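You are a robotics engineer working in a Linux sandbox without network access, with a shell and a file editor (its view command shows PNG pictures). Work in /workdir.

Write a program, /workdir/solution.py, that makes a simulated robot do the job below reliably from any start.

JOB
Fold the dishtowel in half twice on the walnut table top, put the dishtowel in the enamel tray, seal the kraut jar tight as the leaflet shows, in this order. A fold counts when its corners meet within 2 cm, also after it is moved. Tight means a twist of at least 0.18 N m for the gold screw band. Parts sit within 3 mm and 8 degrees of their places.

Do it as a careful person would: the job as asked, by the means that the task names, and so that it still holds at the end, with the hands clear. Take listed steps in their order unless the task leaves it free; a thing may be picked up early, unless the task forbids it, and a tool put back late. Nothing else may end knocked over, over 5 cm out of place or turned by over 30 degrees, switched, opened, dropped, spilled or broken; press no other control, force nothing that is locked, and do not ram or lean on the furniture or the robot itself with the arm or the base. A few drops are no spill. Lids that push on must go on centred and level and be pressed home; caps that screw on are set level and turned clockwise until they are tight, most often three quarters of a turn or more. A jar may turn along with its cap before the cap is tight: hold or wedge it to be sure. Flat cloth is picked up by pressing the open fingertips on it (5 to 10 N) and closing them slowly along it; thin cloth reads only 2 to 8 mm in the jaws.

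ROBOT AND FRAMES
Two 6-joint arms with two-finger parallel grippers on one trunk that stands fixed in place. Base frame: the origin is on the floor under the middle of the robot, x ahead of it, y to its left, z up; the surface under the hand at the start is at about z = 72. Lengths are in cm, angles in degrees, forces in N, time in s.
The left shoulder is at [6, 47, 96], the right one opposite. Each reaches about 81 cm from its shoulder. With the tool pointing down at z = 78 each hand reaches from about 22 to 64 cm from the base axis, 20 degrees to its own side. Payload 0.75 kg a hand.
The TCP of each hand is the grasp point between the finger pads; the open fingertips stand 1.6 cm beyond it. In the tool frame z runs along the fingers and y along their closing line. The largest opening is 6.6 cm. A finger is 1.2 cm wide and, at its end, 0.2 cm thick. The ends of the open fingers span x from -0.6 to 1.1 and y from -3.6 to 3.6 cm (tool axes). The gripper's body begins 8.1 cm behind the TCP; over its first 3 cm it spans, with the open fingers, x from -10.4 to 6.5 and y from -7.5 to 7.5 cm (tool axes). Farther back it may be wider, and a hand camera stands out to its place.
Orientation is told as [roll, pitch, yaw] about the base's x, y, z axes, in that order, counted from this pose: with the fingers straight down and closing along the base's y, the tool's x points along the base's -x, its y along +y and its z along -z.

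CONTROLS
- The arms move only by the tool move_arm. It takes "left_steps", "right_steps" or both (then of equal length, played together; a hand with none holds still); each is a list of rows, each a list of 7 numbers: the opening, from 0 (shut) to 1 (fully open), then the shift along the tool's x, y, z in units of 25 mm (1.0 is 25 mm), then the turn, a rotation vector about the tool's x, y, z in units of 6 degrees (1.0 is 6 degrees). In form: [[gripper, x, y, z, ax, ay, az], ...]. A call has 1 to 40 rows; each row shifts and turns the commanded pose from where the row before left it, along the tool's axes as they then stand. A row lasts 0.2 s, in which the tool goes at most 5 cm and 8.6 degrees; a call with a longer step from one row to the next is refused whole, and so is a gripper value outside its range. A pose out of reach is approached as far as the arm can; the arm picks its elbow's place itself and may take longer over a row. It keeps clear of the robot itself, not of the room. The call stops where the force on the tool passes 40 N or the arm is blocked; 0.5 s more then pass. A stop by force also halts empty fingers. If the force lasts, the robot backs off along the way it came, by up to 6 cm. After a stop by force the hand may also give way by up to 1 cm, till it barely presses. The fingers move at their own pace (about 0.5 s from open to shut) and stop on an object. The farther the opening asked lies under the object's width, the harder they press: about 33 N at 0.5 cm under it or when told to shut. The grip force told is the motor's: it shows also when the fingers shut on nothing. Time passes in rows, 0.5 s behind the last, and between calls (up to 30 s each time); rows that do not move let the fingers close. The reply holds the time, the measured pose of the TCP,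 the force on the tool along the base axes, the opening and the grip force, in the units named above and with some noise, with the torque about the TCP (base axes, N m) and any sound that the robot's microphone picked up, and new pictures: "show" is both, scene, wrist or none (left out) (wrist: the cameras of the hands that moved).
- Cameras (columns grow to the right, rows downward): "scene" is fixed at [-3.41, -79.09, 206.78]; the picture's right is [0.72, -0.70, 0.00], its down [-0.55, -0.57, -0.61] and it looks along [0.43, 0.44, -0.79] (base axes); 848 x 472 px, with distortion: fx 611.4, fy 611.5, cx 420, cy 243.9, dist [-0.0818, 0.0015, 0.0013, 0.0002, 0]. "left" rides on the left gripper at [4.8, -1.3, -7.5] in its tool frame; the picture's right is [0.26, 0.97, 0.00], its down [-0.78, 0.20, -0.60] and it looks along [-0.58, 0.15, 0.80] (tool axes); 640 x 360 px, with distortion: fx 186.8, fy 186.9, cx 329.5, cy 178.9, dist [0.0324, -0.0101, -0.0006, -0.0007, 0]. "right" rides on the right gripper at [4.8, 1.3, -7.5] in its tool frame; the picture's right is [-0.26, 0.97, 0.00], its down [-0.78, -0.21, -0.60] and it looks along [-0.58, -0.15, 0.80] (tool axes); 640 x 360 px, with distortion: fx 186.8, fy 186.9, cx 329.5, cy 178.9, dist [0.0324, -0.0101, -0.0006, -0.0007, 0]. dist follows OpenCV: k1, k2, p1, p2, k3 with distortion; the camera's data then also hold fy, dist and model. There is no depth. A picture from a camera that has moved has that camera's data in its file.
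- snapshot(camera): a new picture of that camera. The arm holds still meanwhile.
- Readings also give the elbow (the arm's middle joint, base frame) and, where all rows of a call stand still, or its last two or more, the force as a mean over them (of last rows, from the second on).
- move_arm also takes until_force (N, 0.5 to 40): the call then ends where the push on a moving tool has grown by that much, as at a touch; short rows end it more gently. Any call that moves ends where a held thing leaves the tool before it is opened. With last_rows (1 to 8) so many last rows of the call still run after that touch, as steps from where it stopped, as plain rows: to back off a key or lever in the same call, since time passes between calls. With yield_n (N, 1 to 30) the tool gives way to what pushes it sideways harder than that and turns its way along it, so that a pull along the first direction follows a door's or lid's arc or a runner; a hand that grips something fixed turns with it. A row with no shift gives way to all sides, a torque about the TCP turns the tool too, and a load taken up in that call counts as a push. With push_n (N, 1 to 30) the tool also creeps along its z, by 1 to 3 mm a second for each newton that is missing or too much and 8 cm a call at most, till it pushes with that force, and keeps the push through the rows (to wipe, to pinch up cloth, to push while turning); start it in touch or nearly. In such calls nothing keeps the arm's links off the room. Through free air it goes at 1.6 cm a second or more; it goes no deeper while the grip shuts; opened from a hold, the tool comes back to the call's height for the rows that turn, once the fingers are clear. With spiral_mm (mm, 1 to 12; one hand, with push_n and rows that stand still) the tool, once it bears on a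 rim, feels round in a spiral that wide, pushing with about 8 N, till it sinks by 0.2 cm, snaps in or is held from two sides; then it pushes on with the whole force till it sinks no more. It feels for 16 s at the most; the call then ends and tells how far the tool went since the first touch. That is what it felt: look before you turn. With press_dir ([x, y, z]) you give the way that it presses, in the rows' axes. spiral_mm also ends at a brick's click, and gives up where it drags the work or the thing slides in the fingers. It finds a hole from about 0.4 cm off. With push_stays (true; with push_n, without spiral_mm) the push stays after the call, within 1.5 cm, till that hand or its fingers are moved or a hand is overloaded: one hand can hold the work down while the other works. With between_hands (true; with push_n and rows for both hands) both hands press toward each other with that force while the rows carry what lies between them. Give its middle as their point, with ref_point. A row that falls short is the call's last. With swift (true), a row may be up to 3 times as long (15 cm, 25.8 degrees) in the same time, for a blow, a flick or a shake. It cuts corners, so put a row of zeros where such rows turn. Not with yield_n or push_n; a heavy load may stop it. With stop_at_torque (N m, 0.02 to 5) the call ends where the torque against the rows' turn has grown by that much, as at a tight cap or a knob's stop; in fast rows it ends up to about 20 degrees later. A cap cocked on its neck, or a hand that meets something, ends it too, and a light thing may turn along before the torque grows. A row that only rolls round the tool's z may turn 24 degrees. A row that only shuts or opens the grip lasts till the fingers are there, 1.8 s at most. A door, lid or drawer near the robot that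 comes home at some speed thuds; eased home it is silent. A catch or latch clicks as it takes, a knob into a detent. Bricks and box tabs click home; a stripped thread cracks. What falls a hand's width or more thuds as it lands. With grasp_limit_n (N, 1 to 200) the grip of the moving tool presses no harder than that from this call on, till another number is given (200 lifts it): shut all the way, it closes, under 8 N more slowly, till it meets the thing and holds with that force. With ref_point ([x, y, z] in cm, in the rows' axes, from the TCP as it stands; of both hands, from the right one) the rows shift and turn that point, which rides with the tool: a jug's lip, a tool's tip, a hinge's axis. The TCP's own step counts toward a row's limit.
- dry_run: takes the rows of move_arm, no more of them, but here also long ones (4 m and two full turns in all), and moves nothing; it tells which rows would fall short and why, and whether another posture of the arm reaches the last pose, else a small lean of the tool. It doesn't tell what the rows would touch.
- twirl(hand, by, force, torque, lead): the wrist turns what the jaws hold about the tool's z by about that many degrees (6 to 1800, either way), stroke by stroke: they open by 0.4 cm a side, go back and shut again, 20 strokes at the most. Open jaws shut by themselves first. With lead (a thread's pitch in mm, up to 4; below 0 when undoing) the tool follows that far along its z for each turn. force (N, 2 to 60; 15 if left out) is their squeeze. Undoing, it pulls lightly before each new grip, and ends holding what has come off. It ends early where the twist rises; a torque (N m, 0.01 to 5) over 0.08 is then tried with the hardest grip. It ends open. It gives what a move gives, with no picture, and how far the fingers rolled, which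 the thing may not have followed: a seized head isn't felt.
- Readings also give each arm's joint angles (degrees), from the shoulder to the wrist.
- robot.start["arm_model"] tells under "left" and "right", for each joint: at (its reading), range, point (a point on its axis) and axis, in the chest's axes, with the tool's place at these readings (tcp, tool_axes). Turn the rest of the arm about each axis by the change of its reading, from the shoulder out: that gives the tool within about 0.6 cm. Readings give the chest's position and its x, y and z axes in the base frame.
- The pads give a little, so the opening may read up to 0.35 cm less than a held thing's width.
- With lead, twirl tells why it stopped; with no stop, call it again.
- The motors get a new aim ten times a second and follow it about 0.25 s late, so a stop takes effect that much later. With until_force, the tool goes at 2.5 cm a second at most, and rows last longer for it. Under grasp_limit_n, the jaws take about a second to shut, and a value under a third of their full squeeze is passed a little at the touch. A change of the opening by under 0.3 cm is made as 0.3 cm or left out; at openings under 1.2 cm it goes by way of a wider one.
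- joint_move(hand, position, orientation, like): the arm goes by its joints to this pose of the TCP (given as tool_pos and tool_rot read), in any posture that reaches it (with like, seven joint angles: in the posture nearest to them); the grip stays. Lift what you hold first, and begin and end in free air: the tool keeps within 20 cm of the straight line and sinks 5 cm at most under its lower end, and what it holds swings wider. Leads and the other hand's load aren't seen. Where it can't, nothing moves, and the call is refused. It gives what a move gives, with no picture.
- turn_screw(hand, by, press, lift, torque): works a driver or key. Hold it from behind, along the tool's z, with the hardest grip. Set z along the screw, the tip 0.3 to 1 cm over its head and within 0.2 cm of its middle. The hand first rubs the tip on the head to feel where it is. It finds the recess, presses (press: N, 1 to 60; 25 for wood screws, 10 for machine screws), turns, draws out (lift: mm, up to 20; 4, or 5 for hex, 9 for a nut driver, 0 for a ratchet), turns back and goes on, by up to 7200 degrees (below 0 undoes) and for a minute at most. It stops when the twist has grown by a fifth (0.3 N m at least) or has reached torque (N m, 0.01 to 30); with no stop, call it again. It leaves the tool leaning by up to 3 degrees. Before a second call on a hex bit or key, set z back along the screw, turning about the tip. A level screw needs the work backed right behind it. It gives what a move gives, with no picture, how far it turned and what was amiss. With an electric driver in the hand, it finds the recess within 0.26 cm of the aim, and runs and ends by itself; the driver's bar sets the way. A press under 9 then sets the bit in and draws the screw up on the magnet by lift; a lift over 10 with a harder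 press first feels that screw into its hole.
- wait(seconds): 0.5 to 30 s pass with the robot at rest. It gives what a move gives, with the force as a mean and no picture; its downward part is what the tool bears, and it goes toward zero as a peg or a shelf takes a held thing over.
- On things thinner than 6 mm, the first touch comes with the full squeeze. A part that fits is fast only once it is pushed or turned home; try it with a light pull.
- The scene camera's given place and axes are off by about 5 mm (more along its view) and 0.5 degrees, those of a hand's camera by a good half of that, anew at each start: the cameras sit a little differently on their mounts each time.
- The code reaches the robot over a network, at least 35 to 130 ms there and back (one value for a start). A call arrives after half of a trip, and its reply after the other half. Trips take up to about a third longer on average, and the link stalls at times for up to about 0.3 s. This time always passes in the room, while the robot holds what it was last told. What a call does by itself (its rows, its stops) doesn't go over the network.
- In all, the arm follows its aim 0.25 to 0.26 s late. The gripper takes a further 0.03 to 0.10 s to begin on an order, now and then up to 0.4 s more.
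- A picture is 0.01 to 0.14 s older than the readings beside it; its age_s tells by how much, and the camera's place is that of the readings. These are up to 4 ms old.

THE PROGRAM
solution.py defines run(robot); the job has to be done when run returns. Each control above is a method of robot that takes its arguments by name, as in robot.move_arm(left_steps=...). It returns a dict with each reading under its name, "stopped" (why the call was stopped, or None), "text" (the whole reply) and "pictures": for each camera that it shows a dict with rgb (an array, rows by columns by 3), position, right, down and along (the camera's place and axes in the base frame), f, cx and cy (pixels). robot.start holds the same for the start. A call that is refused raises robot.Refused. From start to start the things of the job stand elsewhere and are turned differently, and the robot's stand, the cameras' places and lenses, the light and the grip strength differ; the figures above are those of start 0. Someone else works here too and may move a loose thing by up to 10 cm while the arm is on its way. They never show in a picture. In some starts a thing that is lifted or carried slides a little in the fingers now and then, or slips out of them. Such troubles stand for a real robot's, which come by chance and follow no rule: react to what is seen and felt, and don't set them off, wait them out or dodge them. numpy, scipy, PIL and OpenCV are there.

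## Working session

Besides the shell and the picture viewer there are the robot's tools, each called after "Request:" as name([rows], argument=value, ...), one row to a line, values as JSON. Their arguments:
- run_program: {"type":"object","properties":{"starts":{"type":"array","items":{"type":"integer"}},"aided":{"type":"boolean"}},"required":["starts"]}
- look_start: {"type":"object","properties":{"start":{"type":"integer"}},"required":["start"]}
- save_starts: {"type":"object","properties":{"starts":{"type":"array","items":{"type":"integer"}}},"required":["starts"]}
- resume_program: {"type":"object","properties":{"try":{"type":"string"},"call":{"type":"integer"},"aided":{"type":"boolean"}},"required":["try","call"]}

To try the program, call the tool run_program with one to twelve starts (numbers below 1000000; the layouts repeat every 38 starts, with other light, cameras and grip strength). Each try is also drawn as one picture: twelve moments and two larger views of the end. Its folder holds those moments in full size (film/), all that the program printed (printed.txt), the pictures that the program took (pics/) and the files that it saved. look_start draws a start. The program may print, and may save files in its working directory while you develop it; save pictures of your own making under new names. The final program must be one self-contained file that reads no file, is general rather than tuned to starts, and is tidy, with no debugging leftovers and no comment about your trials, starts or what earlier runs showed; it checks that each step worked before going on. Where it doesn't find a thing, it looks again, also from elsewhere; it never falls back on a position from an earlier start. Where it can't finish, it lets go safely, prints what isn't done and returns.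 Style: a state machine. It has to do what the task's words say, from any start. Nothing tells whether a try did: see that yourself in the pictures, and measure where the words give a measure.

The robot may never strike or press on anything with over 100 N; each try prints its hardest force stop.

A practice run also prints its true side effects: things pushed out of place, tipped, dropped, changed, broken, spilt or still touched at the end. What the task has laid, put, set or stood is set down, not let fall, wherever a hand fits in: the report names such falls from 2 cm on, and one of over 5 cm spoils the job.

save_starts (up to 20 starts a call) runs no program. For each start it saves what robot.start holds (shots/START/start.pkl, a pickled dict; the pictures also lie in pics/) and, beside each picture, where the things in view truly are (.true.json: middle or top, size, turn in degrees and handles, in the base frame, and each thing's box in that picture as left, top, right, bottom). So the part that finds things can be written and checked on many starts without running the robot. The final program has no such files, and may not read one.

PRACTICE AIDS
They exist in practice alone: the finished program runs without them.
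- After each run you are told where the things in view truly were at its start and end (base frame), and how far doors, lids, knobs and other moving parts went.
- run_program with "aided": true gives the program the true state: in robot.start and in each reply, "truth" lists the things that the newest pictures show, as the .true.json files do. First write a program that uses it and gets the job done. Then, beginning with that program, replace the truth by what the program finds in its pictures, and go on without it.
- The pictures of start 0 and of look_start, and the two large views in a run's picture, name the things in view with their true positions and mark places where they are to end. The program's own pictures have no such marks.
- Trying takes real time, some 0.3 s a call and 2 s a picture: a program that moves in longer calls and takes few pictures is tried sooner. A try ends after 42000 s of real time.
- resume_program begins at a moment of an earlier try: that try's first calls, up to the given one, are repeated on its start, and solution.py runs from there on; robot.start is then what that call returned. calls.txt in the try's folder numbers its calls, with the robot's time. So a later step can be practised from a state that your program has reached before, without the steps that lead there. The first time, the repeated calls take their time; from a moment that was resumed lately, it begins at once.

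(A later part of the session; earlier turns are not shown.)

```bash
cd /workdir; wc src/*.py; cat src/a_base.py
```

```text
   314   1716  13869 src/a_base.py
   270   1766  14239 src/b_view.py
   111    676   5484 src/c_rig.py
   212   1535  11693 src/d_body.py
   153   1012   7918 src/e_scene.py
   294   2042  17267 src/f_hand.py
   273   1608  15205 src/g_seal.py
   495   3594  29190 src/h_towel.py
   235    714   8594 src/i_job.py
  2357  14663 123459 total
"""Fold a dishtowel twice, lay it in the tray, and seal the kraut jar with its airlock lid.

Lengths are in cm and angles in degrees. A pose is a pair (position, axes as columns).
"""
import collections
import contextlib
import functools
import itertools

import cv2
import numpy as np
from scipy import ndimage, optimize, sparse

X, Y, UP = np.eye(3)
TABLE = 72.0
FINGER = 1.6        # from the TCP to the fingertips
JAWS = 6.6          # largest opening
JOINTS = [0, 1, 3, 4, 5, 6]
POINTING_DOWN = np.diag([-1.0, 1.0, -1.0])
FINGER_SECTIONS = np.array([        # corners of a finger's cross sections, from its inner face
    [[-half, 0, z], [half, 0, z], [half, thick, z], [-half, thick, z]]
    for z, half, thick in ((1.6, 0.62, 0.25), (0, 0.9, 0.8), (-2.8, 1.5, 2.2), (-3.8, 2.2, 4.0), (-8, 2.4, 4.3))])


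class Trouble(Exception):
    """A step did not work."""


# ---------------------------------------------------------------- geometry

def norm(v):
    return np.linalg.norm(v, axis=-1)


def unit(v):
    v = np.asarray(v, float)
    return v / np.maximum(norm(v), 1e-12)[..., None]


def turn(vector):
    """Rotation matrix of a rotation vector."""
    return cv2.Rodrigues(np.radians(np.asarray(vector, float)))[0]


def turn_of(matrix):
    """Rotation vector of a rotation matrix."""
    half = (matrix - matrix.T)[[2, 0, 1], [1, 2, 0]] / 2
    cosine = (np.trace(matrix) - 1) / 2
    if cosine < -0.99:
        return np.degrees(cv2.Rodrigues(np.ascontiguousarray(matrix))[0].ravel())
    return unit(half) * np.degrees(np.arctan2(norm(half), cosine))


def angle(a, b):
    return np.degrees(np.arccos(np.clip(np.sum(unit(a) * unit(b), -1), -1, 1)))


def swing(a, b):
    """The smallest rotation that takes direction a to direction b."""
    return turn(unit(np.cross(a, b) + 1e-9 * Y) * angle(a, b))


def bearing(v):
    return np.degrees(np.arctan2(v[1], v[0]))


def toward(heading):
    return turn(UP * heading) @ X


def wrap(degrees, period=360):
    return (degrees + period / 2) % period - period / 2


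def at_height(point, z):
    return np.array([point[0], point[1], z], float)


def tool_axes(heading, tilt=0.0, roll=0.0):
    """Fingers down with the camera behind them, then tipped forward along the heading."""
    return turn(UP * heading) @ turn(-Y * tilt) @ turn(X * roll) @ POINTING_DOWN


def grid(low, high, step, z):
    """Points over a rectangle of the plane at height z, x along the rows and y along the columns."""
    xs, ys = (np.arange(low[k], high[k], step) for k in (0, 1))
    return np.stack(np.meshgrid(xs, ys, [z], indexing="ij"), -1)[:, :, 0]


def box_distance(beyond):
    """Signed distance from a box, given how far points lie beyond its faces."""
    return norm(np.maximum(beyond, 0)) + np.minimum(beyond.max(-1), 0)


def raised(pose, height):
    return pose[0] + UP * height, pose[1]


def cross_matrix(v):
    return np.cross(np.eye(3), v[..., None, :])


# ---------------------------------------------------------------- arms

class Arm:
    """Kinematics of one arm, with its calibration and an estimate of its joints' friction.

    A joint moves only once its command leads it by more than its friction holds. The lead
    needed is the middle of that dead band plus or minus its half width; both are tracked.
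    """

    STIFFNESS = np.array([300.0, 300, 300, 60, 60, 60])     # N cm per degree
    HALF_BAND = np.array([0.16, 0.0, 0.45, 0.18, 0.25, 0.16])
    FINE_GAIN = np.array([4.0, 22, 6, 2, 2.5, 1.5])         # lead per degree still to go

    def __init__(self, name, reading):
        self.name = name
        model = reading["arm_model"][name]
        chest = np.round(reading["chest position"], 1)
        self.home = np.array(model["at"])[JOINTS]
        self.limits = np.array(model["range"])[JOINTS]
        self.pivots = np.array(model["point"])[JOINTS] + chest
        self.hinges = unit(np.array(model["axis"])[JOINTS])
        self.tool = np.array(model["tcp"]) + chest, turn(turn_of(np.array(model["tool_axes"]).T))
        self.shoulder = self.pivots[1]
        self.hand = np.sign(self.hinges[0, 2])          # the arms are mirror images
        self.wrist_length = norm(self.tool[0] - self.pivots[4])
        self.span = norm(self.pivots[2] - self.shoulder) + norm(self.pivots[4] - self.pivots[2])
        self.offsets, self.sag, self.white = np.zeros(6), np.zeros(6), np.ones(3)
        self.band = np.zeros((6, 2))
        self.band_doubt = np.tile(np.diag([0.5, 0.04]) ** 2, (6, 1, 1))
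        self.read(reading)
        self.opening = self.width
        self.forget_command()
        camera = reading["pictures"][name]
        position, axes = self.command
        self.mount = (axes.T @ (camera["position"] - position), axes.T @ camera_axes(camera))

    def forward(self, q):
        """Tool pose and Jacobian (per degree) for joint angles q."""
        axes, shift, hinges, pivots = np.eye(3), np.zeros(3), [], []
        for hinge, pivot, change in zip(self.hinges, self.pivots, q - self.home):
            hinges.append(axes @ hinge)
            pivots.append(axes @ pivot + shift)
            step = turn(hinge * change)
            shift = shift + axes @ (pivot - step @ pivot)
            axes = axes @ step
        position, hinges = axes @ self.tool[0] + shift, np.array(hinges)
        levers = np.radians(np.cross(hinges, position - np.array(pivots)))
        return position, axes @ self.tool[1], np.vstack([levers.T, hinges.T])

    def inverse(self, position, axes, q):
        for _ in range(60):
            p, r, jacobian = self.forward(q)
            error = np.r_[position - p, turn_of(axes @ r.T)]
            if np.abs(error).max() < 1e-3:
                break
            step = np.linalg.solve(jacobian.T @ jacobian + 1e-5 * np.eye(6), jacobian.T @ error)
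            q = q + step * min(1, 15 / np.abs(step).max())
        return q

    def levers(self, q):
        """Lever of the hand's weight about each joint."""
        _, axes, jacobian = self.forward(q)
        return -np.degrees(jacobian[2]) + np.cross(jacobian[3:].T, 11 * axes[:, 2])[:, 2]

    def true_pose(self, q):
        return self.forward(q + self.offsets + self.sag * self.levers(q))[:2]

    def joints_for(self, position, axes, near=None):
        """Joint readings at which the tool truly has this pose."""
        if near is None:
            near = np.array([0.0, 15, 90, 0, 70, 0])
            near[0] = self.hand * bearing(position - self.wrist_length * axes[:, 2] - self.shoulder)
            upright = swing(axes[:, 2], -UP) @ axes
            near[5] = wrap(near[0] - self.hand * bearing(-upright[:, 0]))
        q = self.inverse(position, axes, near + self.offsets) - self.offsets
        return q - self.sag * self.levers(q)

    def stretch(self, position, axes):
        """How much the arm lacks of being straight."""
        return self.span - norm(position - self.wrist_length * axes[:, 2] - self.shoulder)

    def reaches(self, position, axes, spare=2.5):
        if self.stretch(position, axes) < spare:
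            return False
        q = self.joints_for(position, axes)
        return bool(np.all((q > self.limits[:, 0] + 2) & (q < self.limits[:, 1] - 2)) and abs(q[3]) < 110 and q[4] > 18
                    and norm(self.true_pose(q)[0] - position) < 0.1)

    @property
    def pose(self):
        return self.true_pose(self.q)

    def camera_pose(self, q):
        position, axes = self.true_pose(q)
        return position + axes @ self.mount[0], axes @ self.mount[1]

    def read(self, reading):
        """Take the joint angles, refined by the tool's pose, whose position has finer digits."""
        roll, pitch, yaw = reading[self.name + "_tool_rot"]
        q = np.array(reading[self.name + "_joint angles"])[JOINTS]
        position, axes, jacobian = self.forward(q)
        error = np.r_[reading[self.name + "_tool_pos"] - position, turn_of(tool_axes(yaw, -pitch, roll) @ axes.T)]
        weighted = jacobian.T * [25, 25, 25, 1, 1, 1]
        self.q = q + np.linalg.solve(weighted @ jacobian + np.eye(6), weighted @ error)
        self.width = reading[self.name + "_gripper_width"]
        self.force = np.array(reading.get(self.name + "_mean force", reading[self.name + "_wrist_force"]))
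        self.torque = np.array(reading[self.name + "_wrist_torque"])

    def forget_command(self):
        """The robot has made the measured pose its commanded one."""
        self.aim = self.q.copy()
        self.command = self.forward(self.aim)[:2]
        self.goal, self.push = self.pose, np.zeros(3)
        self.band[:, 0] = 0
        self.band_doubt[:, 0, :] = self.band_doubt[:, :, 0] = 0
        self.band_doubt[:, 0, 0] = 0.3 ** 2

    def dead_band(self, q):
        load = max(self.levers(q)[1], 10)
        middle = self.band[:, 0] + [0, 0.4 - 0.026 * load, 0.05, 0, -0.05, 0]
        half = self.band[:, 1] + self.HALF_BAND + [0, 0.026 * load, 0, 0, 0, 0]
        return middle, np.maximum(half, 0.03)

    def learn_friction(self, before):
        """Kalman update of the dead bands after a move through free air."""
        middle, half = self.dead_band(self.q)
        travel = min(norm(self.q - before), 40)
        self.band_doubt += np.diag([0.04 + 0.008 * travel, 0.001 * travel]) ** 2
        for j in np.flatnonzero(np.abs(self.stroke) > 0.25):
            row = np.array([1, np.sign(self.stroke[j])])
            surprise = self.farthest[j] - self.q[j] - row[1] * half[j] - middle[j]
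            gain = self.band_doubt[j] @ row / (row @ self.band_doubt[j] @ row + 0.08 ** 2)
            self.band[j] += gain * surprise
            self.band_doubt[j] -= np.outer(gain, row @ self.band_doubt[j])
        self.band[:, 0] += 0.5 * (np.abs(self.stroke) <= 0.25) * np.clip(self.wanted - self.q, -0.15, 0.15)

    def error(self):
        """How far the fingers are from their goal."""
        (p0, r0), (p1, r1) = self.pose, self.goal
        return norm(p1 - p0) + 2 * np.radians(norm(turn_of(r0.T @ r1)))

    def split_turn(self, pose):
        """The turn from the goal to a pose, as a swing and a spin that the wrist's range allows."""
        whole, spin = self.goal[1].T @ pose[1], 0.0
        if norm(turn_of(whole)) > (45 if abs(self.q[5]) < 125 else 8):
            spin = self.hand * (self.joints_for(*pose)[5] - self.joints_for(*self.goal)[5])
        return turn_of(whole @ turn(-UP * spin)), spin

    def turn_to(self, pose):
        rest, spin = self.split_turn(pose)
        return norm(rest + UP * spin)

    def path(self, pose, count):
        """Poses on the straight way from the goal to a pose, which becomes the goal."""
        (p0, r0), (p1, r1) = self.goal, pose
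        rest, spin = self.split_turn(pose)
        self.goal = np.array(p1, float), r1
        return [(p0 + (p1 - p0) * t, r0 @ turn(rest * t) @ turn(UP * spin * t))
                for t in np.arange(1, count + 1) / count]

    def row_toward(self, aim, opening):
        """The longest allowed row toward these joint angles."""
        self.aim = aim
        position, axes, _ = self.forward(aim)
        shift = self.command[1].T @ (position - self.command[0])
        spin = turn_of(self.command[1].T @ axes)
        share = 1 / max(1, norm(shift) / 4.9, norm(spin) / 8.5)
        self.arrived = share == 1
        self.command = self.command[0] + self.command[1] @ shift * share, self.command[1] @ turn(spin * share)
        return [float(np.clip(opening / JAWS, 0, 1)), *(shift * share / 2.5).tolist(), *(spin * share / 6).tolist()]

    def rows(self, poses, openings, pushes):
        """Rows that lead each joint by its friction, and by what makes the tool push as asked."""
        rows, q = [], self.q
        self.wanted, self.stroke = self.q, np.zeros(6)
        for pose, opening, push in zip(poses, openings, pushes):
            q = self.joints_for(*pose, q)
            step = q - self.wanted
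            self.stroke = np.where(step * self.stroke < -1e-4, 0, self.stroke) + step
            self.wanted = q
            middle, half = self.dead_band(q)
            lead = middle + half * np.tanh(self.FINE_GAIN * self.stroke / half)
            lead += np.degrees(self.forward(q)[2][:3].T @ push) / self.STIFFNESS
            rows.append(self.row_toward(q + lead, opening))
        while not self.arrived:
            rows.append(self.row_toward(self.aim, self.opening))
        self.farthest = self.aim
        return rows

    def stirring_rows(self, point, shift, radius, phase):
        """Rows that shift a point of the tool and swing it out and back in a level spiral.

        The motion comes mostly from the wrist, so that the big joints keep pressing down.
        """
        position, _, jacobian = self.forward(self.q)
        ease = np.array([0.3, 0, 0.1, 1, 1, 0])
        motion = jacobian[:3] + np.radians(np.cross(jacobian[3:].T, point - position)).T
        joints = ease[:, None] * np.linalg.pinv(motion * ease)
        centre = self.aim + joints @ shift
        offsets = [radius * np.sin(np.pi * step / 18) ** 0.6 * toward(phase + 55 * step) for step in range(1, 18)]
        return [self.row_toward(centre + joints @ offset, self.opening) for offset in offsets + [np.zeros(3)]]

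    def rolling_rows(self, degrees, pace):
        """Rows that turn the last joint alone, clockwise as seen from behind the hand."""
        count, spin = int(np.ceil(abs(degrees) / pace)), turn(UP * degrees)
        self.command, self.goal = (self.command[0], self.command[1] @ spin), (self.goal[0], self.goal[1] @ spin)
        self.aim = self.inverse(*self.command, self.aim + np.eye(6)[5] * self.hand * degrees)
        return [[float(self.opening / JAWS), 0, 0, 0, 0, 0, float(degrees / count / 6)]] * count

    def resting_row(self):
        """A row that takes the lead off the joints, which would else creep on."""
        return self.row_toward(self.wanted + self.dead_band(self.wanted)[0], self.opening)
```

```bash
cd /workdir; cat src/h_towel.py
```

```text
# ---------------------------------------------------------------- the towel

LENGTH, WIDTH = 40.2, 29.8      # of the open towel
BREADTH = 14.5                  # of the strip that the first fold makes
PINCH = 5.0                     # from the ends of the first crease to the hands that hold it
DEPTH = 2.4                     # how far a finger reaches under an edge
INSET = 5.5                     # from the corners to where the strip's end is held
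HEM = WIDTH / 2 - 4             # from the open towel's middle line to where it is pulled by
SCOOP = 2.6                     # how far a finger reaches under the second crease
TRAIL = 33.5                    # from the hand that drags the strip to its other end
SLIDE_ROLL, LAND_ROLL, SCOOP_ROLL = 46, 35, 42
ROUND_THE_CORNER = ((12.1, 2.2, 5), (11.7, 2, 30), (11.1, 1.8, 55), (10.3, 1.8, 75), (9.3, 1.8, 87))
LONGER, HIGH, OVER, BACK, SKEW_COST = 0.75, 6, 3.0, 0.8, 0.6


def level(v):
    return np.asarray(v, float) * (1, 1, 0)


def above(point, height):
    return at_height(point, TABLE + height)


def tip_way(point, heading, roll=0.0, tilt=0.0, opening=0.0):
    """The pose, and the opening, at which the lower fingertip is at a point."""
    axes = tool_axes(heading, 0, roll) @ turn(-Y * tilt)
    tip = axes @ (0, -np.sign(roll) * opening / 2, FINGER) - UP * max(0.6 * axes[2, 0], -1.1 * axes[2, 0])
    return point - tip, axes, opening


def lower_tip(arm):
    """Where the lower fingertip of a hand is that is rolled over to its left."""
    position, axes = arm.pose
    return position + axes @ (0, -arm.width / 2, FINGER)


def eased(arm, way):
    """A pose turned about its fingertips as little as brings it within reach."""
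    tip = way[0] + FINGER * way[1][:, 2]
    for lean in range(0, 31, 3):
        axes = turn(np.cross(unit(level(tip - arm.shoulder)), UP) * lean) @ way[1]
        if arm.stretch(tip - FINGER * axes[:, 2], axes) > 3.2:
            break
    return tip - FINGER * axes[:, 2], axes, *way[2:]


def pressing(way, force):
    return *way, -UP * force


def edge_points(views, start, end, reach, height):
    """Points of the towel's outline near a stretch that has the towel on its left."""
    steps = np.arange(-reach - 0.6, reach + 0.6, 0.1)
    points = np.linspace(above(start, height), above(end, height), 30)[:, None] + steps[:, None] * unit(np.cross(end - start, UP))
    towel, seen = from_above(views, points, "towel")
    signs = (2 * towel - 1) * (seen > 0.02)
    last = np.clip(np.cumsum(signs, 1).argmax(1), 5, len(steps) - 7)
    around = np.take_along_axis(signs, last[:, None] + np.arange(-5, 7), 1)
    return level(points[np.arange(len(points)), last][(around[:, :6].mean(1) > 0.4) & (around[:, 6:].mean(1) < -0.4)])


def towel_edge(views, start, end, reach=3.0, height=0.2):
    """Point and direction of the straight line that most of those points lie on."""
    points = edge_points(views, start, end, reach, height)
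    if len(points) < 7:
        raise Trouble("an edge of the towel is not where it should be")
    a, b = points[np.array(np.triu_indices(len(points), 3))]
    misses = np.abs(np.sum((points - a[:, None]) * unit(np.cross(b - a, UP))[:, None], -1))
    points = points[misses[np.minimum(misses, 0.4).sum(1).argmin()] < 0.4]
    along = np.linalg.svd(points - points.mean(0))[2][0]
    return points.mean(0), unit(along) * np.sign(along @ (end - start))


def crossing(first, second):
    return first[0] + first[1] * np.cross(second[0] - first[0], second[1])[2] / np.cross(first[1], second[1])[2]


class Patch:
    """A rectangle on the table. Its length runs along its heading; the towel's open edge is on its left."""

    def __init__(self, middle, heading, length, breadth):
        self.middle, self.heading, self.length, self.breadth = level(middle), heading, length, breadth
        self.along, self.across = toward(heading), toward(heading + 90)

    def at(self, along, across=0.0):
        return self.middle + along * self.along + across * self.across

    def corners(self):
        return [self.at(a * self.length / 2, b * self.breadth / 2) for a, b in ((-1, -1), (1, -1), (1, 1), (-1, 1))]

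    def points(self):
        spread = grid((-0.5, -0.5), (0.51, 0.51), 1 / 12, 0).reshape(-1, 3) * (self.length, self.breadth, 0)
        return above(self.middle, 0.7) + spread @ turn(UP * self.heading).T

    def sides(self):
        corners = self.corners()
        return [(0.92 * a + 0.08 * b, 0.08 * a + 0.92 * b) for a, b in zip(corners, np.roll(corners, -1, 0))]

    def fitted(self, views, heights):
        """The rectangle nearest to the towel's outline, whose sides lie at these heights."""
        edges = [towel_edge(views, *side, 3, height) for side, height in zip(self.sides(), heights)]
        a, b, c, d = (crossing(edges[k - 1], edges[k]) for k in range(4))
        along = unit(b - a + c - d)
        return Patch((a + b + c + d) / 4, bearing(along), norm(b - a + c - d) / 2, np.cross(along, d - a + c - b)[2] / 2)

    def placed(self, views):
        """The same rectangle, shifted and turned onto the towel's outline."""
        patch, sides = self, [edge_points(views, *side, 3, 0.2) for side in self.sides()]
        points, side = np.vstack(sides), np.repeat(range(4), [len(side) for side in sides])
        lengthwise, sign = side % 2 == 0, np.array([-1, 1, 1, -1])[side]
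        for scale in (3, 2, 1, 0.6, 0.4, 0.4):
            along, across = (points - patch.middle) @ patch.along, (points - patch.middle) @ patch.across
            misses = np.where(lengthwise, across - sign * self.breadth / 2, along - sign * self.length / 2)
            rows = np.c_[~lengthwise, lengthwise, lengthwise * np.radians(along)]
            weighted = rows.T / (1 + (misses / scale) ** 2)
            change = np.linalg.solve(weighted @ rows + 0.01 * np.eye(3), weighted @ misses)
            patch = Patch(patch.at(*change[:2]), patch.heading + change[2], self.length, self.breadth)
        if np.bincount(side[np.abs(misses) < 0.8], minlength=4).min() < 5:
            raise Trouble("the towel is not where it was")
        return patch


class Folder:
    """Folds the towel twice and lays it in the tray.

    Both hands pinch up the towel's middle line and lay the doubled sheet down as a strip. The right
    hand slides a finger round to the strip's end and turns that end over onto the other. It then
    takes the packet by the second crease and draws it over the tray's rim.
    """

    def __init__(self, handler):
        self.handler, self.rig, self.scene = handler, handler.rig, handler.scene
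        self.left, self.right = self.rig.arms
        self.patch = None                           # the towel, strip or packet, as it lies
        self.near = self.strip = self.laid = None   # where the towel, the strip and the packet are to lie
        self.tipped = {}                            # the tilts of the hands on the first crease
        self.inset = INSET

    def clearance(self, patch, overhang=1.5):
        """How far a patch is from the nearest thing, or from hanging over the table's edge."""
        points = patch.points()
        self.scene.forget_hand()
        return min(self.scene.gaps(points).min(), points[:, 0].min() - self.scene.near_edge + overhang)

    def fits(self, arm, way):
        return arm.stretch(*way[:2]) > 3 and self.scene.room(way[:2], way[2]) >= 0 and arm.reaches(*way[:2])

    def rolled_way(self, point, heading, roll, opening=0.0):
        """As tip_way for the right hand, with as much of the roll as its reach and the tray allow."""
        ways = [tip_way(point, heading, roll * share, 0, opening) for share in np.linspace(1, 0.05, 20)]
        body = hand_points(round(opening, 1))[0]
        body = body[body[:, 2] < -1]
        for way in ways:
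            if self.right.stretch(*way[:2]) > 4.2 and self.scene.boxes["tray"].distance(body @ way[1].T + way[0]).min() > 0.4:
                return way
        return eased(self.right, ways[-1])

    def least_tilt(self, arm, point, heading, opening):
        """How far a hand has to be tipped, for reach and room, with both fingertips at a point; or None."""
        for tilt in (*range(0, 44, 3), -4, -8):
            way = tip_way(above(point, 0.3), heading, 0, tilt, opening)
            if arm.stretch(*way[:2]) > 3.6 and self.fits(arm, way):
                return tilt
        return None

    def look_down(self, arm, spot, distance=24, steep=10, heading=None):
        return self.handler.look_at(arm, above(spot, 0), distance, steep, bearing(spot - arm.shoulder) if heading is None else heading)

    def find(self, views):
        middle, axes, contrast = find_rectangle(views, "towel", (WIDTH, LENGTH), TABLE, ((14, -50), (82, 45)))
        if contrast < 0.5:
            raise Trouble("the towel is not to be seen lying open")
        self.patch = Patch(middle, bearing(axes[:, 1]), LENGTH, WIDTH).placed(views).placed(views)

    # Planning the folds

    def holds(self, patch, offset=0.0):
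        """For each hand its point on a line along the patch, and its heading."""
        return {arm: (patch.at(side * (LENGTH / 2 - PINCH), offset), patch.heading - 90 - 90 * side)
                for arm, side in ((self.left, 1), (self.right, -1))}

    def tilts(self, patch, offset=0.0, opening=6.0):
        """How each hand has to be tipped to stand on a line along the patch; or None."""
        self.scene.forget_hand()
        tilts = {arm: self.least_tilt(arm, *hold, opening) for arm, hold in self.holds(patch, offset).items()}
        return None if None in tilts.values() else tilts

    def pinch_place(self):
        """Where the towel is best pulled to, for both hands to stand upright on its middle line; or None."""
        start, options = self.patch, []
        for back, aside in itertools.product(range(0, 15, 2), range(-6, 7, 2)):
            goal, way = (Patch(start.middle + share * np.array([-back, aside, 0]), start.heading, LENGTH, WIDTH) for share in (1, 0.5))
            if abs(aside) <= back and (not back or (self.clearance(goal, 3) > 0.3 and self.clearance(way, 3) > 0)):
                if (tilts := self.tilts(goal)) and (not back or (self.tilts(start, HEM, 3) and self.tilts(goal, HEM, 3))):
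                    options.append((max(map(abs, tilts.values())) + 3 * bool(back) + 0.2 * (back + abs(aside)), goal))
                    if options[0][0] == 0:
                        break
        return min(options, key=lambda option: option[0], default=(0, None))[1]

    def landing_roll(self, end, heading):
        """How far the right hand can roll over where it lays one end of the strip on the other."""
        ways = {roll: tip_way(above(end - DEPTH * toward(heading), 1.0), heading - 90, -roll) for roll in range(LAND_ROLL, 0, -3)}
        return next((roll for roll, way in ways.items() if self.right.stretch(*way[:2]) > 4.2), -20)

    def second_place(self, strip):
        """Cost and place for the strip's left end during the second fold: near the right hand, off the tray."""
        options = []
        for drag in range(2, 26, 2):
            end = strip.at(LENGTH / 2 - drag)
            gap = self.scene.boxes["tray"].distance(Patch(end - 20 * strip.along, strip.heading, 1, BREADTH).points()).min()
            if gap < 1:
                break
            options.append((LAND_ROLL - self.landing_roll(end, strip.heading) + 6 * (gap < 6) + 0.1 * drag, end))
        return min(options, key=lambda option: option[0], default=(99, None))

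    def strip_place(self, towel):
        """Where the first fold is best laid; or None."""
        options = []
        for x, y, heading in itertools.product(np.arange(31, 50, 1.5), np.arange(-7, 7.1, 1), (82, 90, 98)):
            strip = Patch((x, towel.middle[1] + y, 0), heading, LENGTH + 1.4, BREADTH + 1)
            if (gap := self.clearance(strip)) > 0.4:
                cost = 8 * max(2.5 - gap, 0) + 0.4 * abs(x - 35.5) + 0.5 * abs(y) + 0.2 * abs(heading - 90)
                options.append((cost + self.second_place(strip)[0], Patch(strip.middle, heading, LENGTH, BREADTH)))
        for _, strip in sorted(options, key=lambda option: option[0]):
            ends = [tip_way(above(strip.at(1.8 - LENGTH / 2, BREADTH / 2 - inset), 0.4), strip.heading - 90, 33, 0, opening)
                    for inset, opening in ((INSET, 0), (INSET, JAWS), (BREADTH - 5, JAWS))]
            if all(self.fits(self.right, way) for way in ends):
                return strip
        return None

    def plan(self):
        """Choose the places for the first fold. Returns whether there is room for it."""
        self.near = self.pinch_place()
        self.strip = self.near and self.strip_place(self.near)
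        if self.strip: log('plan', (self.near.middle - self.patch.middle)[:2], list(self.tilts(self.near).values()), self.strip.middle[:2], self.strip.heading, round(self.clearance(self.strip), 1), round(self.second_place(self.strip)[0])) #DEV
        return bool(self.strip)

    # The first fold

    def draw_near(self):
        """Pull the towel by its near edge to where it is to be pinched."""
        if norm(self.near.middle - self.patch.middle) < 1:
            return
        first, last = ({arm: [eased(arm, tip_way(above(point, height), heading, 0, self.tilts(patch, HEM, 3)[arm], 3)) for height in (7, 0.3)]
                        for arm, (point, heading) in self.holds(patch, HEM).items()} for patch in (self.patch, self.near))
        for arm in self.rig.arms:
            self.handler.travel(arm, first[arm][0][:2], 3)
        self.rig.move({arm: [first[arm][1], pressing(first[arm][1], 6), pressing(last[arm][1], 6), last[arm][1], last[arm][0]]
                       for arm in self.rig.arms}, speed=6, free=False)
        self.patch = self.near

    def pinch(self):
        """Pinch up the towel's middle line near both its ends."""
        rig, self.tipped = self.rig, self.tilts(self.patch)

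        def way(arm, height, opening=6.0):
            point, heading = self.holds(self.patch, 0.2)[arm]
            return eased(arm, tip_way(above(point, height), heading, 0, self.tipped[arm], opening))

        self.patch = self.patch.placed([self.handler.travel(arm, way(arm, 14)[:2], 6.0, look=True) for arm in rig.arms])
        self.tipped = self.tilts(self.patch) or self.tipped
        note(self, 'flat') #DEV
        rig.move({arm: [way(arm, 6), way(arm, 3)] for arm in rig.arms}, still=1)
        rig.settle(rig.arms, 0.2, 2)
        empty = rig.arms
        for force in (13, 18, 22):
            rig.move({arm: [way(arm, 0.2), pressing(way(arm, 0.2), force)] for arm in empty}, speed=5, free=False, still=1, may_stop=True)
            rig.grip(empty, 4.5, 3, 1.5, 0, 0, grasp_limit_n=200)
            if rig.stopped:
                rig.grip(empty, 0, 0)
            rig.move({arm: [way(arm, 0.2, 0), way(arm, 1.4, 0)] for arm in empty}, speed=6, free=False, still=1, may_stop=True)
            empty = [arm for arm in rig.arms if arm.width < 0.1]
            if not empty:
                return
            rig.grip(empty, 6.0, 6.0)
        raise Trouble("the towel does not come up in the fingers")

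    def crease_ways(self, middle, heading, height, roll=0.0):
        """For both hands the pose that holds the first crease over a line."""
        line = Patch(middle, heading, 0, 0)
        return {arm: eased(arm, tip_way(above(point + 0.35 * unit(point - line.middle), height), facing,
                                        roll * np.sign(arm.shoulder[1]), self.tipped[arm]))
                for arm, (point, facing) in self.holds(line).items()}

    def move_both(self, stages, **options):
        self.rig.move({arm: [stage[arm] for stage in stages] for arm in self.rig.arms}, free=False, **options)
        if min(arm.width for arm in self.rig.arms) < 0.1:
            raise Trouble("the towel has slipped out")

    def lay_strip(self):
        """Lift the pinched line till the sheet hangs doubled, and lay the sheet down away from the robot."""
        start, strip, hang = self.patch, self.strip, WIDTH / 2 - 2
        way, turning = strip.at(0, BREADTH / 2 + 3.6) - start.middle, strip.heading - start.heading
        self.move_both([self.crease_ways(start.middle, start.heading, height) for height in (4, hang / 2, hang + 2)], speed=9)
        self.move_both([self.crease_ways(start.middle + way * share, start.heading + turning * share, hang + height, -10 * share)
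                        for share, height in ((0.2, 4), (0.7, 4), (1, 2))], speed=10, still=3)
        self.move_both([self.crease_ways(strip.at(0, BREADTH / 2 - inset), strip.heading, height, roll) for inset, height, roll
                        in ((-3.6, hang + 1.2, -10), (-0.6, hang - 1.8, -10), (3.4, hang - 4.5, 0), (11.3, 3, 0), (13.3, 0.8, 0))], speed=8)
        self.patch = strip
        note(self, 'laid') #DEV

    # The second fold

    def under_way(self, inset, depth, swung, opening=JAWS, height=0.4):
        """The right hand with a finger under the strip, this far from its open edge and from its right end."""
        point = self.patch.at(depth - LENGTH / 2, BREADTH / 2 - inset)
        return self.rolled_way(above(point, height), self.patch.heading - swung, SLIDE_ROLL, opening)

    def corner_inset(self):
        """How far the strip's corner is to the side of the lower fingertip."""
        view, offsets = self.rig.look(self.right), grid((-6, 0), (6, 10), 0.1, 0)
        towel, seen = from_above([view], above(lower_tip(self.right), 1.5) + offsets @ turn(UP * self.patch.heading).T, "towel")
        cloth = offsets[ndimage.binary_opening((towel > 0.5) & (seen > 0.02), iterations=3)]
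        if len(cloth) < 400:
            raise Trouble("the strip's end is not at the fingers")
        log('corner', cloth[np.argmax(cloth @ (-0.8, 1, 0))][:2]) #DEV
        return cloth[np.argmax(cloth @ (-0.8, 1, 0)), 1]

    def get_under(self):
        """Open the right hand on the first crease so that one finger stays under it."""
        self.rig.move({self.right: [self.under_way(13.3, PINCH - 0.35, 0, 0)]}, speed=8, free=False)
        self.rig.move({self.right: [self.under_way(13.3, PINCH - 0.35, 0)]}, speed=3, free=False, still=2, may_stop=True)
        log('roll', round(angle(self.right.goal[1][:, 2], -UP))) #DEV

    def get_under_again(self):
        self.handler.travel(self.right, self.under_way(17, PINCH, 0, height=3)[:2], JAWS)
        self.rig.move({self.right: [self.under_way(inset, PINCH, 0, height=0.3) for inset in (17, 13)]}, speed=4, free=False, may_stop=True)

    def take_end(self):
        """Work the finger that is under the crease round to the strip's end, and grip there."""
        rig, left, right, inset = self.rig, self.left, self.right, INSET
        rig.move({right: [self.under_way(*ROUND_THE_CORNER[0])]}, speed=5, free=False)
        rig.move({right: [self.under_way(*step) for step in ROUND_THE_CORNER[1:]]}, speed=7, free=False)
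        rig.move({right: [self.under_way(inset + 1, 1.8, 90), self.under_way(inset, DEPTH, 90)]}, speed=5, free=False)
        while (seen := self.corner_inset()) > 5.4 and inset > 1.5:
            inset -= seen - 4.5
            rig.move({right: [self.under_way(inset, DEPTH, 90)]}, speed=4, free=False, still=1)
        corner = lower_tip(right) + self.patch.across * (seen - 0.2)
        note(self, 'slid') #DEV
        rig.move({right: [self.under_way(inset, DEPTH, 90, JAWS * share) for share in (0.66, 0.33, 0)]},
                 speed=3, free=False, still=3, may_stop=True)
        if rig.stopped:
            rig.grip([right], 0, 0)
        if right.width < 0.15:
            raise Trouble("the strip's end is not in the fingers")
        self.inset = (corner - lower_tip(right)) @ self.patch.across
        rig.grip([left], 1.5, 3)
        rig.move({left: [raised(left.goal, 1.5), eased(left, raised(left.goal, 4)), eased(left, (*raised(left.goal, 8), JAWS))]}, speed=10)
        note(self, 'gripped') #DEV

    def left_end(self, end):
        """The corner at the strip's left end, as the left hand's camera finds it near a point."""
        along, across = self.patch.along, self.patch.across
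        corner = end + across * BREADTH / 2
        for distance, steep in ((22, 30), (28, 15)):
            views = [self.look_down(self.left, end - 2 * along + 3 * across, distance, steep, -70)]
            with contextlib.suppress(Trouble):
                return crossing(towel_edge(views, corner - 1.5 * along, corner - 13 * along, 4),
                                towel_edge(views, corner - 12 * across, corner - 1.5 * across, 5))
        raise Trouble("the strip's left end is not to be seen")

    def turn_over(self):
        """Drag the strip toward the right hand, then lay the held end on the other."""
        rig, arm, strip = self.rig, self.right, self.patch
        start, end = level(arm.goal[0] + FINGER * arm.goal[1][:, 2]), self.second_place(strip)[1]
        far = start + strip.along * ((end - start) @ strip.along - TRAIL)
        rig.move({arm: [tip_way(above(point, height), strip.heading - 90, roll) for point, height, roll
                        in ((start + 2 * strip.along, 6, 30), ((start + far) / 2 + 2 * strip.along, 12, 28), (far, 15, 25))]}, speed=10)
        corner = self.left_end(end)
        note(self, 'dragged'); true_left(self, corner, strip.heading) #DEV
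        self.handler.park(self.left)
        target = corner - (0.65 - LONGER + DEPTH) * strip.along - (self.inset + 0.4) * strip.across
        heading = bearing(target - far)
        along, flap = toward(heading), LENGTH / 2 - DEPTH - 1
        log('landing', target, heading, self.landing_roll(target + DEPTH * along, heading)) #DEV

        def way(share):
            point = above(target - along * flap * (1 - share), 1.0 + (flap - 0.6) * (1 - share ** 1.2) ** (1 / 1.2))
            return self.rolled_way(point, heading - 90, -min(LAND_ROLL, 75 * share))

        rig.move({arm: [tip_way(above(target - along * (flap + 7), flap + 0.8), heading - 90, 15)] + [way(share) for share in (0, 0.15, 0.3, 0.45)]},
                 speed=9)
        rig.move({arm: [way(share) for share in (0.6, 0.75, 0.87, 0.95, 1)]}, speed=7, free=False, still=1)
        note(self, 'landed', rig.look(arm)) #DEV
        if arm.width < 0.1:
            raise Trouble("the strip's end has slipped out")
        rig.move({arm: [self.rolled_way(above(target + along * out, height), heading - 90, -LAND_ROLL * share, opening)
                        for out, height, share, opening in ((0, 1, 1, 1.2), (0, 1, 1, 2.5), (DEPTH + 0.7, 1.2, 1, 2.5), (DEPTH + 1, 7, 0.5, JAWS))]},
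                 speed=5, free=False)
        self.patch = Patch(corner - 10 * along - toward(heading + 90) * BREADTH / 2, heading, LENGTH / 2, BREADTH)

    def find_packet(self, floor=0.0):
        """Measure the packet, near where it should be."""
        packet, views = self.patch, []
        for distance, spin in ((22, 0), (28, 45)):
            views.append(self.look_down(self.right, packet.at(-3, 2), distance, 10, bearing(packet.middle - self.right.shoulder) + spin))
            note(self, 'packet') #DEV
            if spin:
                middle, axes, _ = find_rectangle(views, "towel", (LENGTH / 2, BREADTH), TABLE + 0.6, (packet.middle - 30, packet.middle + 30))
                packet = Patch(middle, packet.heading + wrap(bearing(axes[:, 0]) - packet.heading, 180), LENGTH / 2, BREADTH)
            with contextlib.suppress(Trouble):
                self.patch = packet.fitted(views, np.add((1, 0.3, 0.3, 1.2), floor))
                note(self, 'fitted') #DEV
                return self.patch
        raise Trouble("the folded towel is not to be seen")

    # Into the tray

    def scoop_way(self, packet, depth, height=0.3, opening=6.0):
        """The right hand with a finger this far under the second crease."""
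        return self.rolled_way(above(packet.at(depth - packet.length / 2), height), packet.heading - 90, SCOOP_ROLL, opening)

    def shove_tilt(self, packet):
        return self.least_tilt(self.right, packet.at(-2), packet.heading - 90, 5.0)

    def tray_way(self, along, height, roll, opening=0.0, skew=0.0):
        """The right hand on the line of the packet's place in the tray, counted from where it lays the crease."""
        point = self.laid.at(SCOOP - self.laid.length / 2 + along)
        return self.rolled_way(above(point, height), self.laid.heading + skew - 90, roll, opening)

    def plan_entry(self):
        """A place beside the tray from which the packet can be drawn in, and its place in the tray."""
        tray, packet, options = self.scene.boxes["tray"], self.patch, []
        side, trail = bearing(tray.axes[:, 1] * np.sign(tray.axes[1, 1])), packet.length / 2 - SCOOP
        self.scene.forget_hand()
        for (swung, aside), skew in itertools.product(((0, 0), (0, 1.5), (0, 3), (70, 0), (80, 0), (90, 0)), (0, 10, 20, 30, 40)):
            laid = Patch(tray.middle + aside * toward(side + 90) + 2 * bool(swung) * toward(side + swung), side + swung, packet.length, BREADTH)
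            heading = laid.heading + skew * np.sign(90 - laid.heading)
            for away in range(26, 38):
                stage = Patch(laid.at(away - trail) + trail * toward(heading), heading, packet.length, packet.breadth)
                start = tip_way(above(stage.at(-2.8 - stage.length / 2), 0.3), heading - 90, SCOOP_ROLL - 6, 0, 6.0)
                if (gap := self.clearance(stage, 2)) > 0.5 and self.scene.room(start[:2], 6.0) >= 0:
                    cost = norm(stage.middle - packet.middle) + 0.2 * abs(heading - packet.heading) + SKEW_COST * skew
                    options.append((cost + 3 * max(3 - gap, 0) + (aside - 1.5) ** 2 / 2, stage, laid))
                    break
        for _, stage, laid in sorted(options, key=lambda option: option[0]):
            if self.fits(self.right, self.scoop_way(stage, SCOOP)) and self.shove_tilt(stage) in range(-8, 30):
                return stage, laid
        raise Trouble("there is no room for the packet beside the tray")

    def shove(self, goal):
        """Press on the packet and slide it to another place."""
        rig, arm, packet = self.rig, self.right, self.patch
        tilt = max(self.shove_tilt(patch) or 0 for patch in (packet, goal))
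        first, last = ([eased(arm, tip_way(above(patch.at(-2), height), patch.heading - 90, 0, tilt, 5.0)) for height in (7, 0.5)]
                       for patch in (packet, goal))
        log('shove', (goal.middle - packet.middle)[:2].round(), round(goal.heading - packet.heading), tilt) #DEV
        self.handler.travel(arm, first[0][:2], 5.0)
        rig.move({arm: [first[1], pressing(first[1], 7), pressing(last[1], 7), last[1], last[0]]}, speed=6, free=False)
        self.patch = goal

    def bring_beside_tray(self):
        stage, self.laid = self.plan_entry()
        for _ in range(3):
            if norm(stage.middle - self.patch.middle) + 0.2 * abs(stage.heading - self.patch.heading) < 2:
                break
            self.shove(stage)
            self.find_packet()

    def scoop(self):
        rig, arm, packet = self.rig, self.right, self.patch
        self.handler.travel(arm, self.scoop_way(packet, -1.8, 3)[:2], 6.0)
        rig.move({arm: [self.scoop_way(packet, -1.8)]}, speed=4, still=1)
        rig.settle([arm], 0.1, 3)
        rig.move({arm: [self.scoop_way(packet, SCOOP)]}, speed=4, free=False, still=1, may_stop=True)
        rig.move({arm: [self.scoop_way(packet, SCOOP, 0.4, opening) for opening in (4.8, 3.6, 2.4, 1.2, 0)]},
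                 speed=2, free=False, still=3, may_stop=True)
        if rig.stopped:
            rig.grip([arm], 0, 0)
        note(self, 'taken', rig.look(arm)) #DEV
        if arm.width < 0.2:
            raise Trouble("the packet is not in the fingers")

    def drag_in(self):
        """Draw the packet by its crease over the tray's rim until its corners are down, and let go."""
        rig, arm, packet, laid = self.rig, self.right, self.patch, self.laid
        away, skew = (packet.at(-packet.length / 2) - laid.at(-laid.length / 2)) @ laid.along, packet.heading - laid.heading
        log('tray', round(laid.heading), round(away), round(skew), round(angle(arm.goal[1][:, 2], -UP))) #DEV
        rig.move({arm: [self.scoop_way(packet, SCOOP, 3, 0)]
                  + [self.tray_way(along, HIGH, 35, 0, skew * np.exp((along - away) / 10)) for along in np.linspace(away - 2, 8.4, 4)]},
                 speed=6, free=False)
        note(self, 'hanging') #DEV
        rig.move({arm: [self.tray_way(*step) for step in ((0, 4.5, 30), (-OVER, 4.2, 25))]}, speed=6, free=False)
        note(self, 'over') #DEV
        rig.move({arm: [self.tray_way(*step) for step in ((-BACK - 0.7, 3, 18), (-BACK, 1.8, 12))]}, speed=5, free=False, still=1)
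        self.patch = laid
        rig.move({arm: [self.tray_way(*step) for step in
                        ((-BACK, 1.8, 12, 1.5), (-BACK, 1.8, 12, 3.5), (-BACK - 1.3, 3.5, 25, 3.5), (-BACK - 3, 5, 25, 3.5), (-BACK - 3, 9, 10, JAWS))]},
                 speed=6, free=False)

    def in_tray(self):
        tray = self.scene.boxes["tray"]
        return bool(np.all(np.abs((self.patch.points() - tray.middle) @ tray.axes)[:, :2] < tray.half[:2] + 2.5))
```

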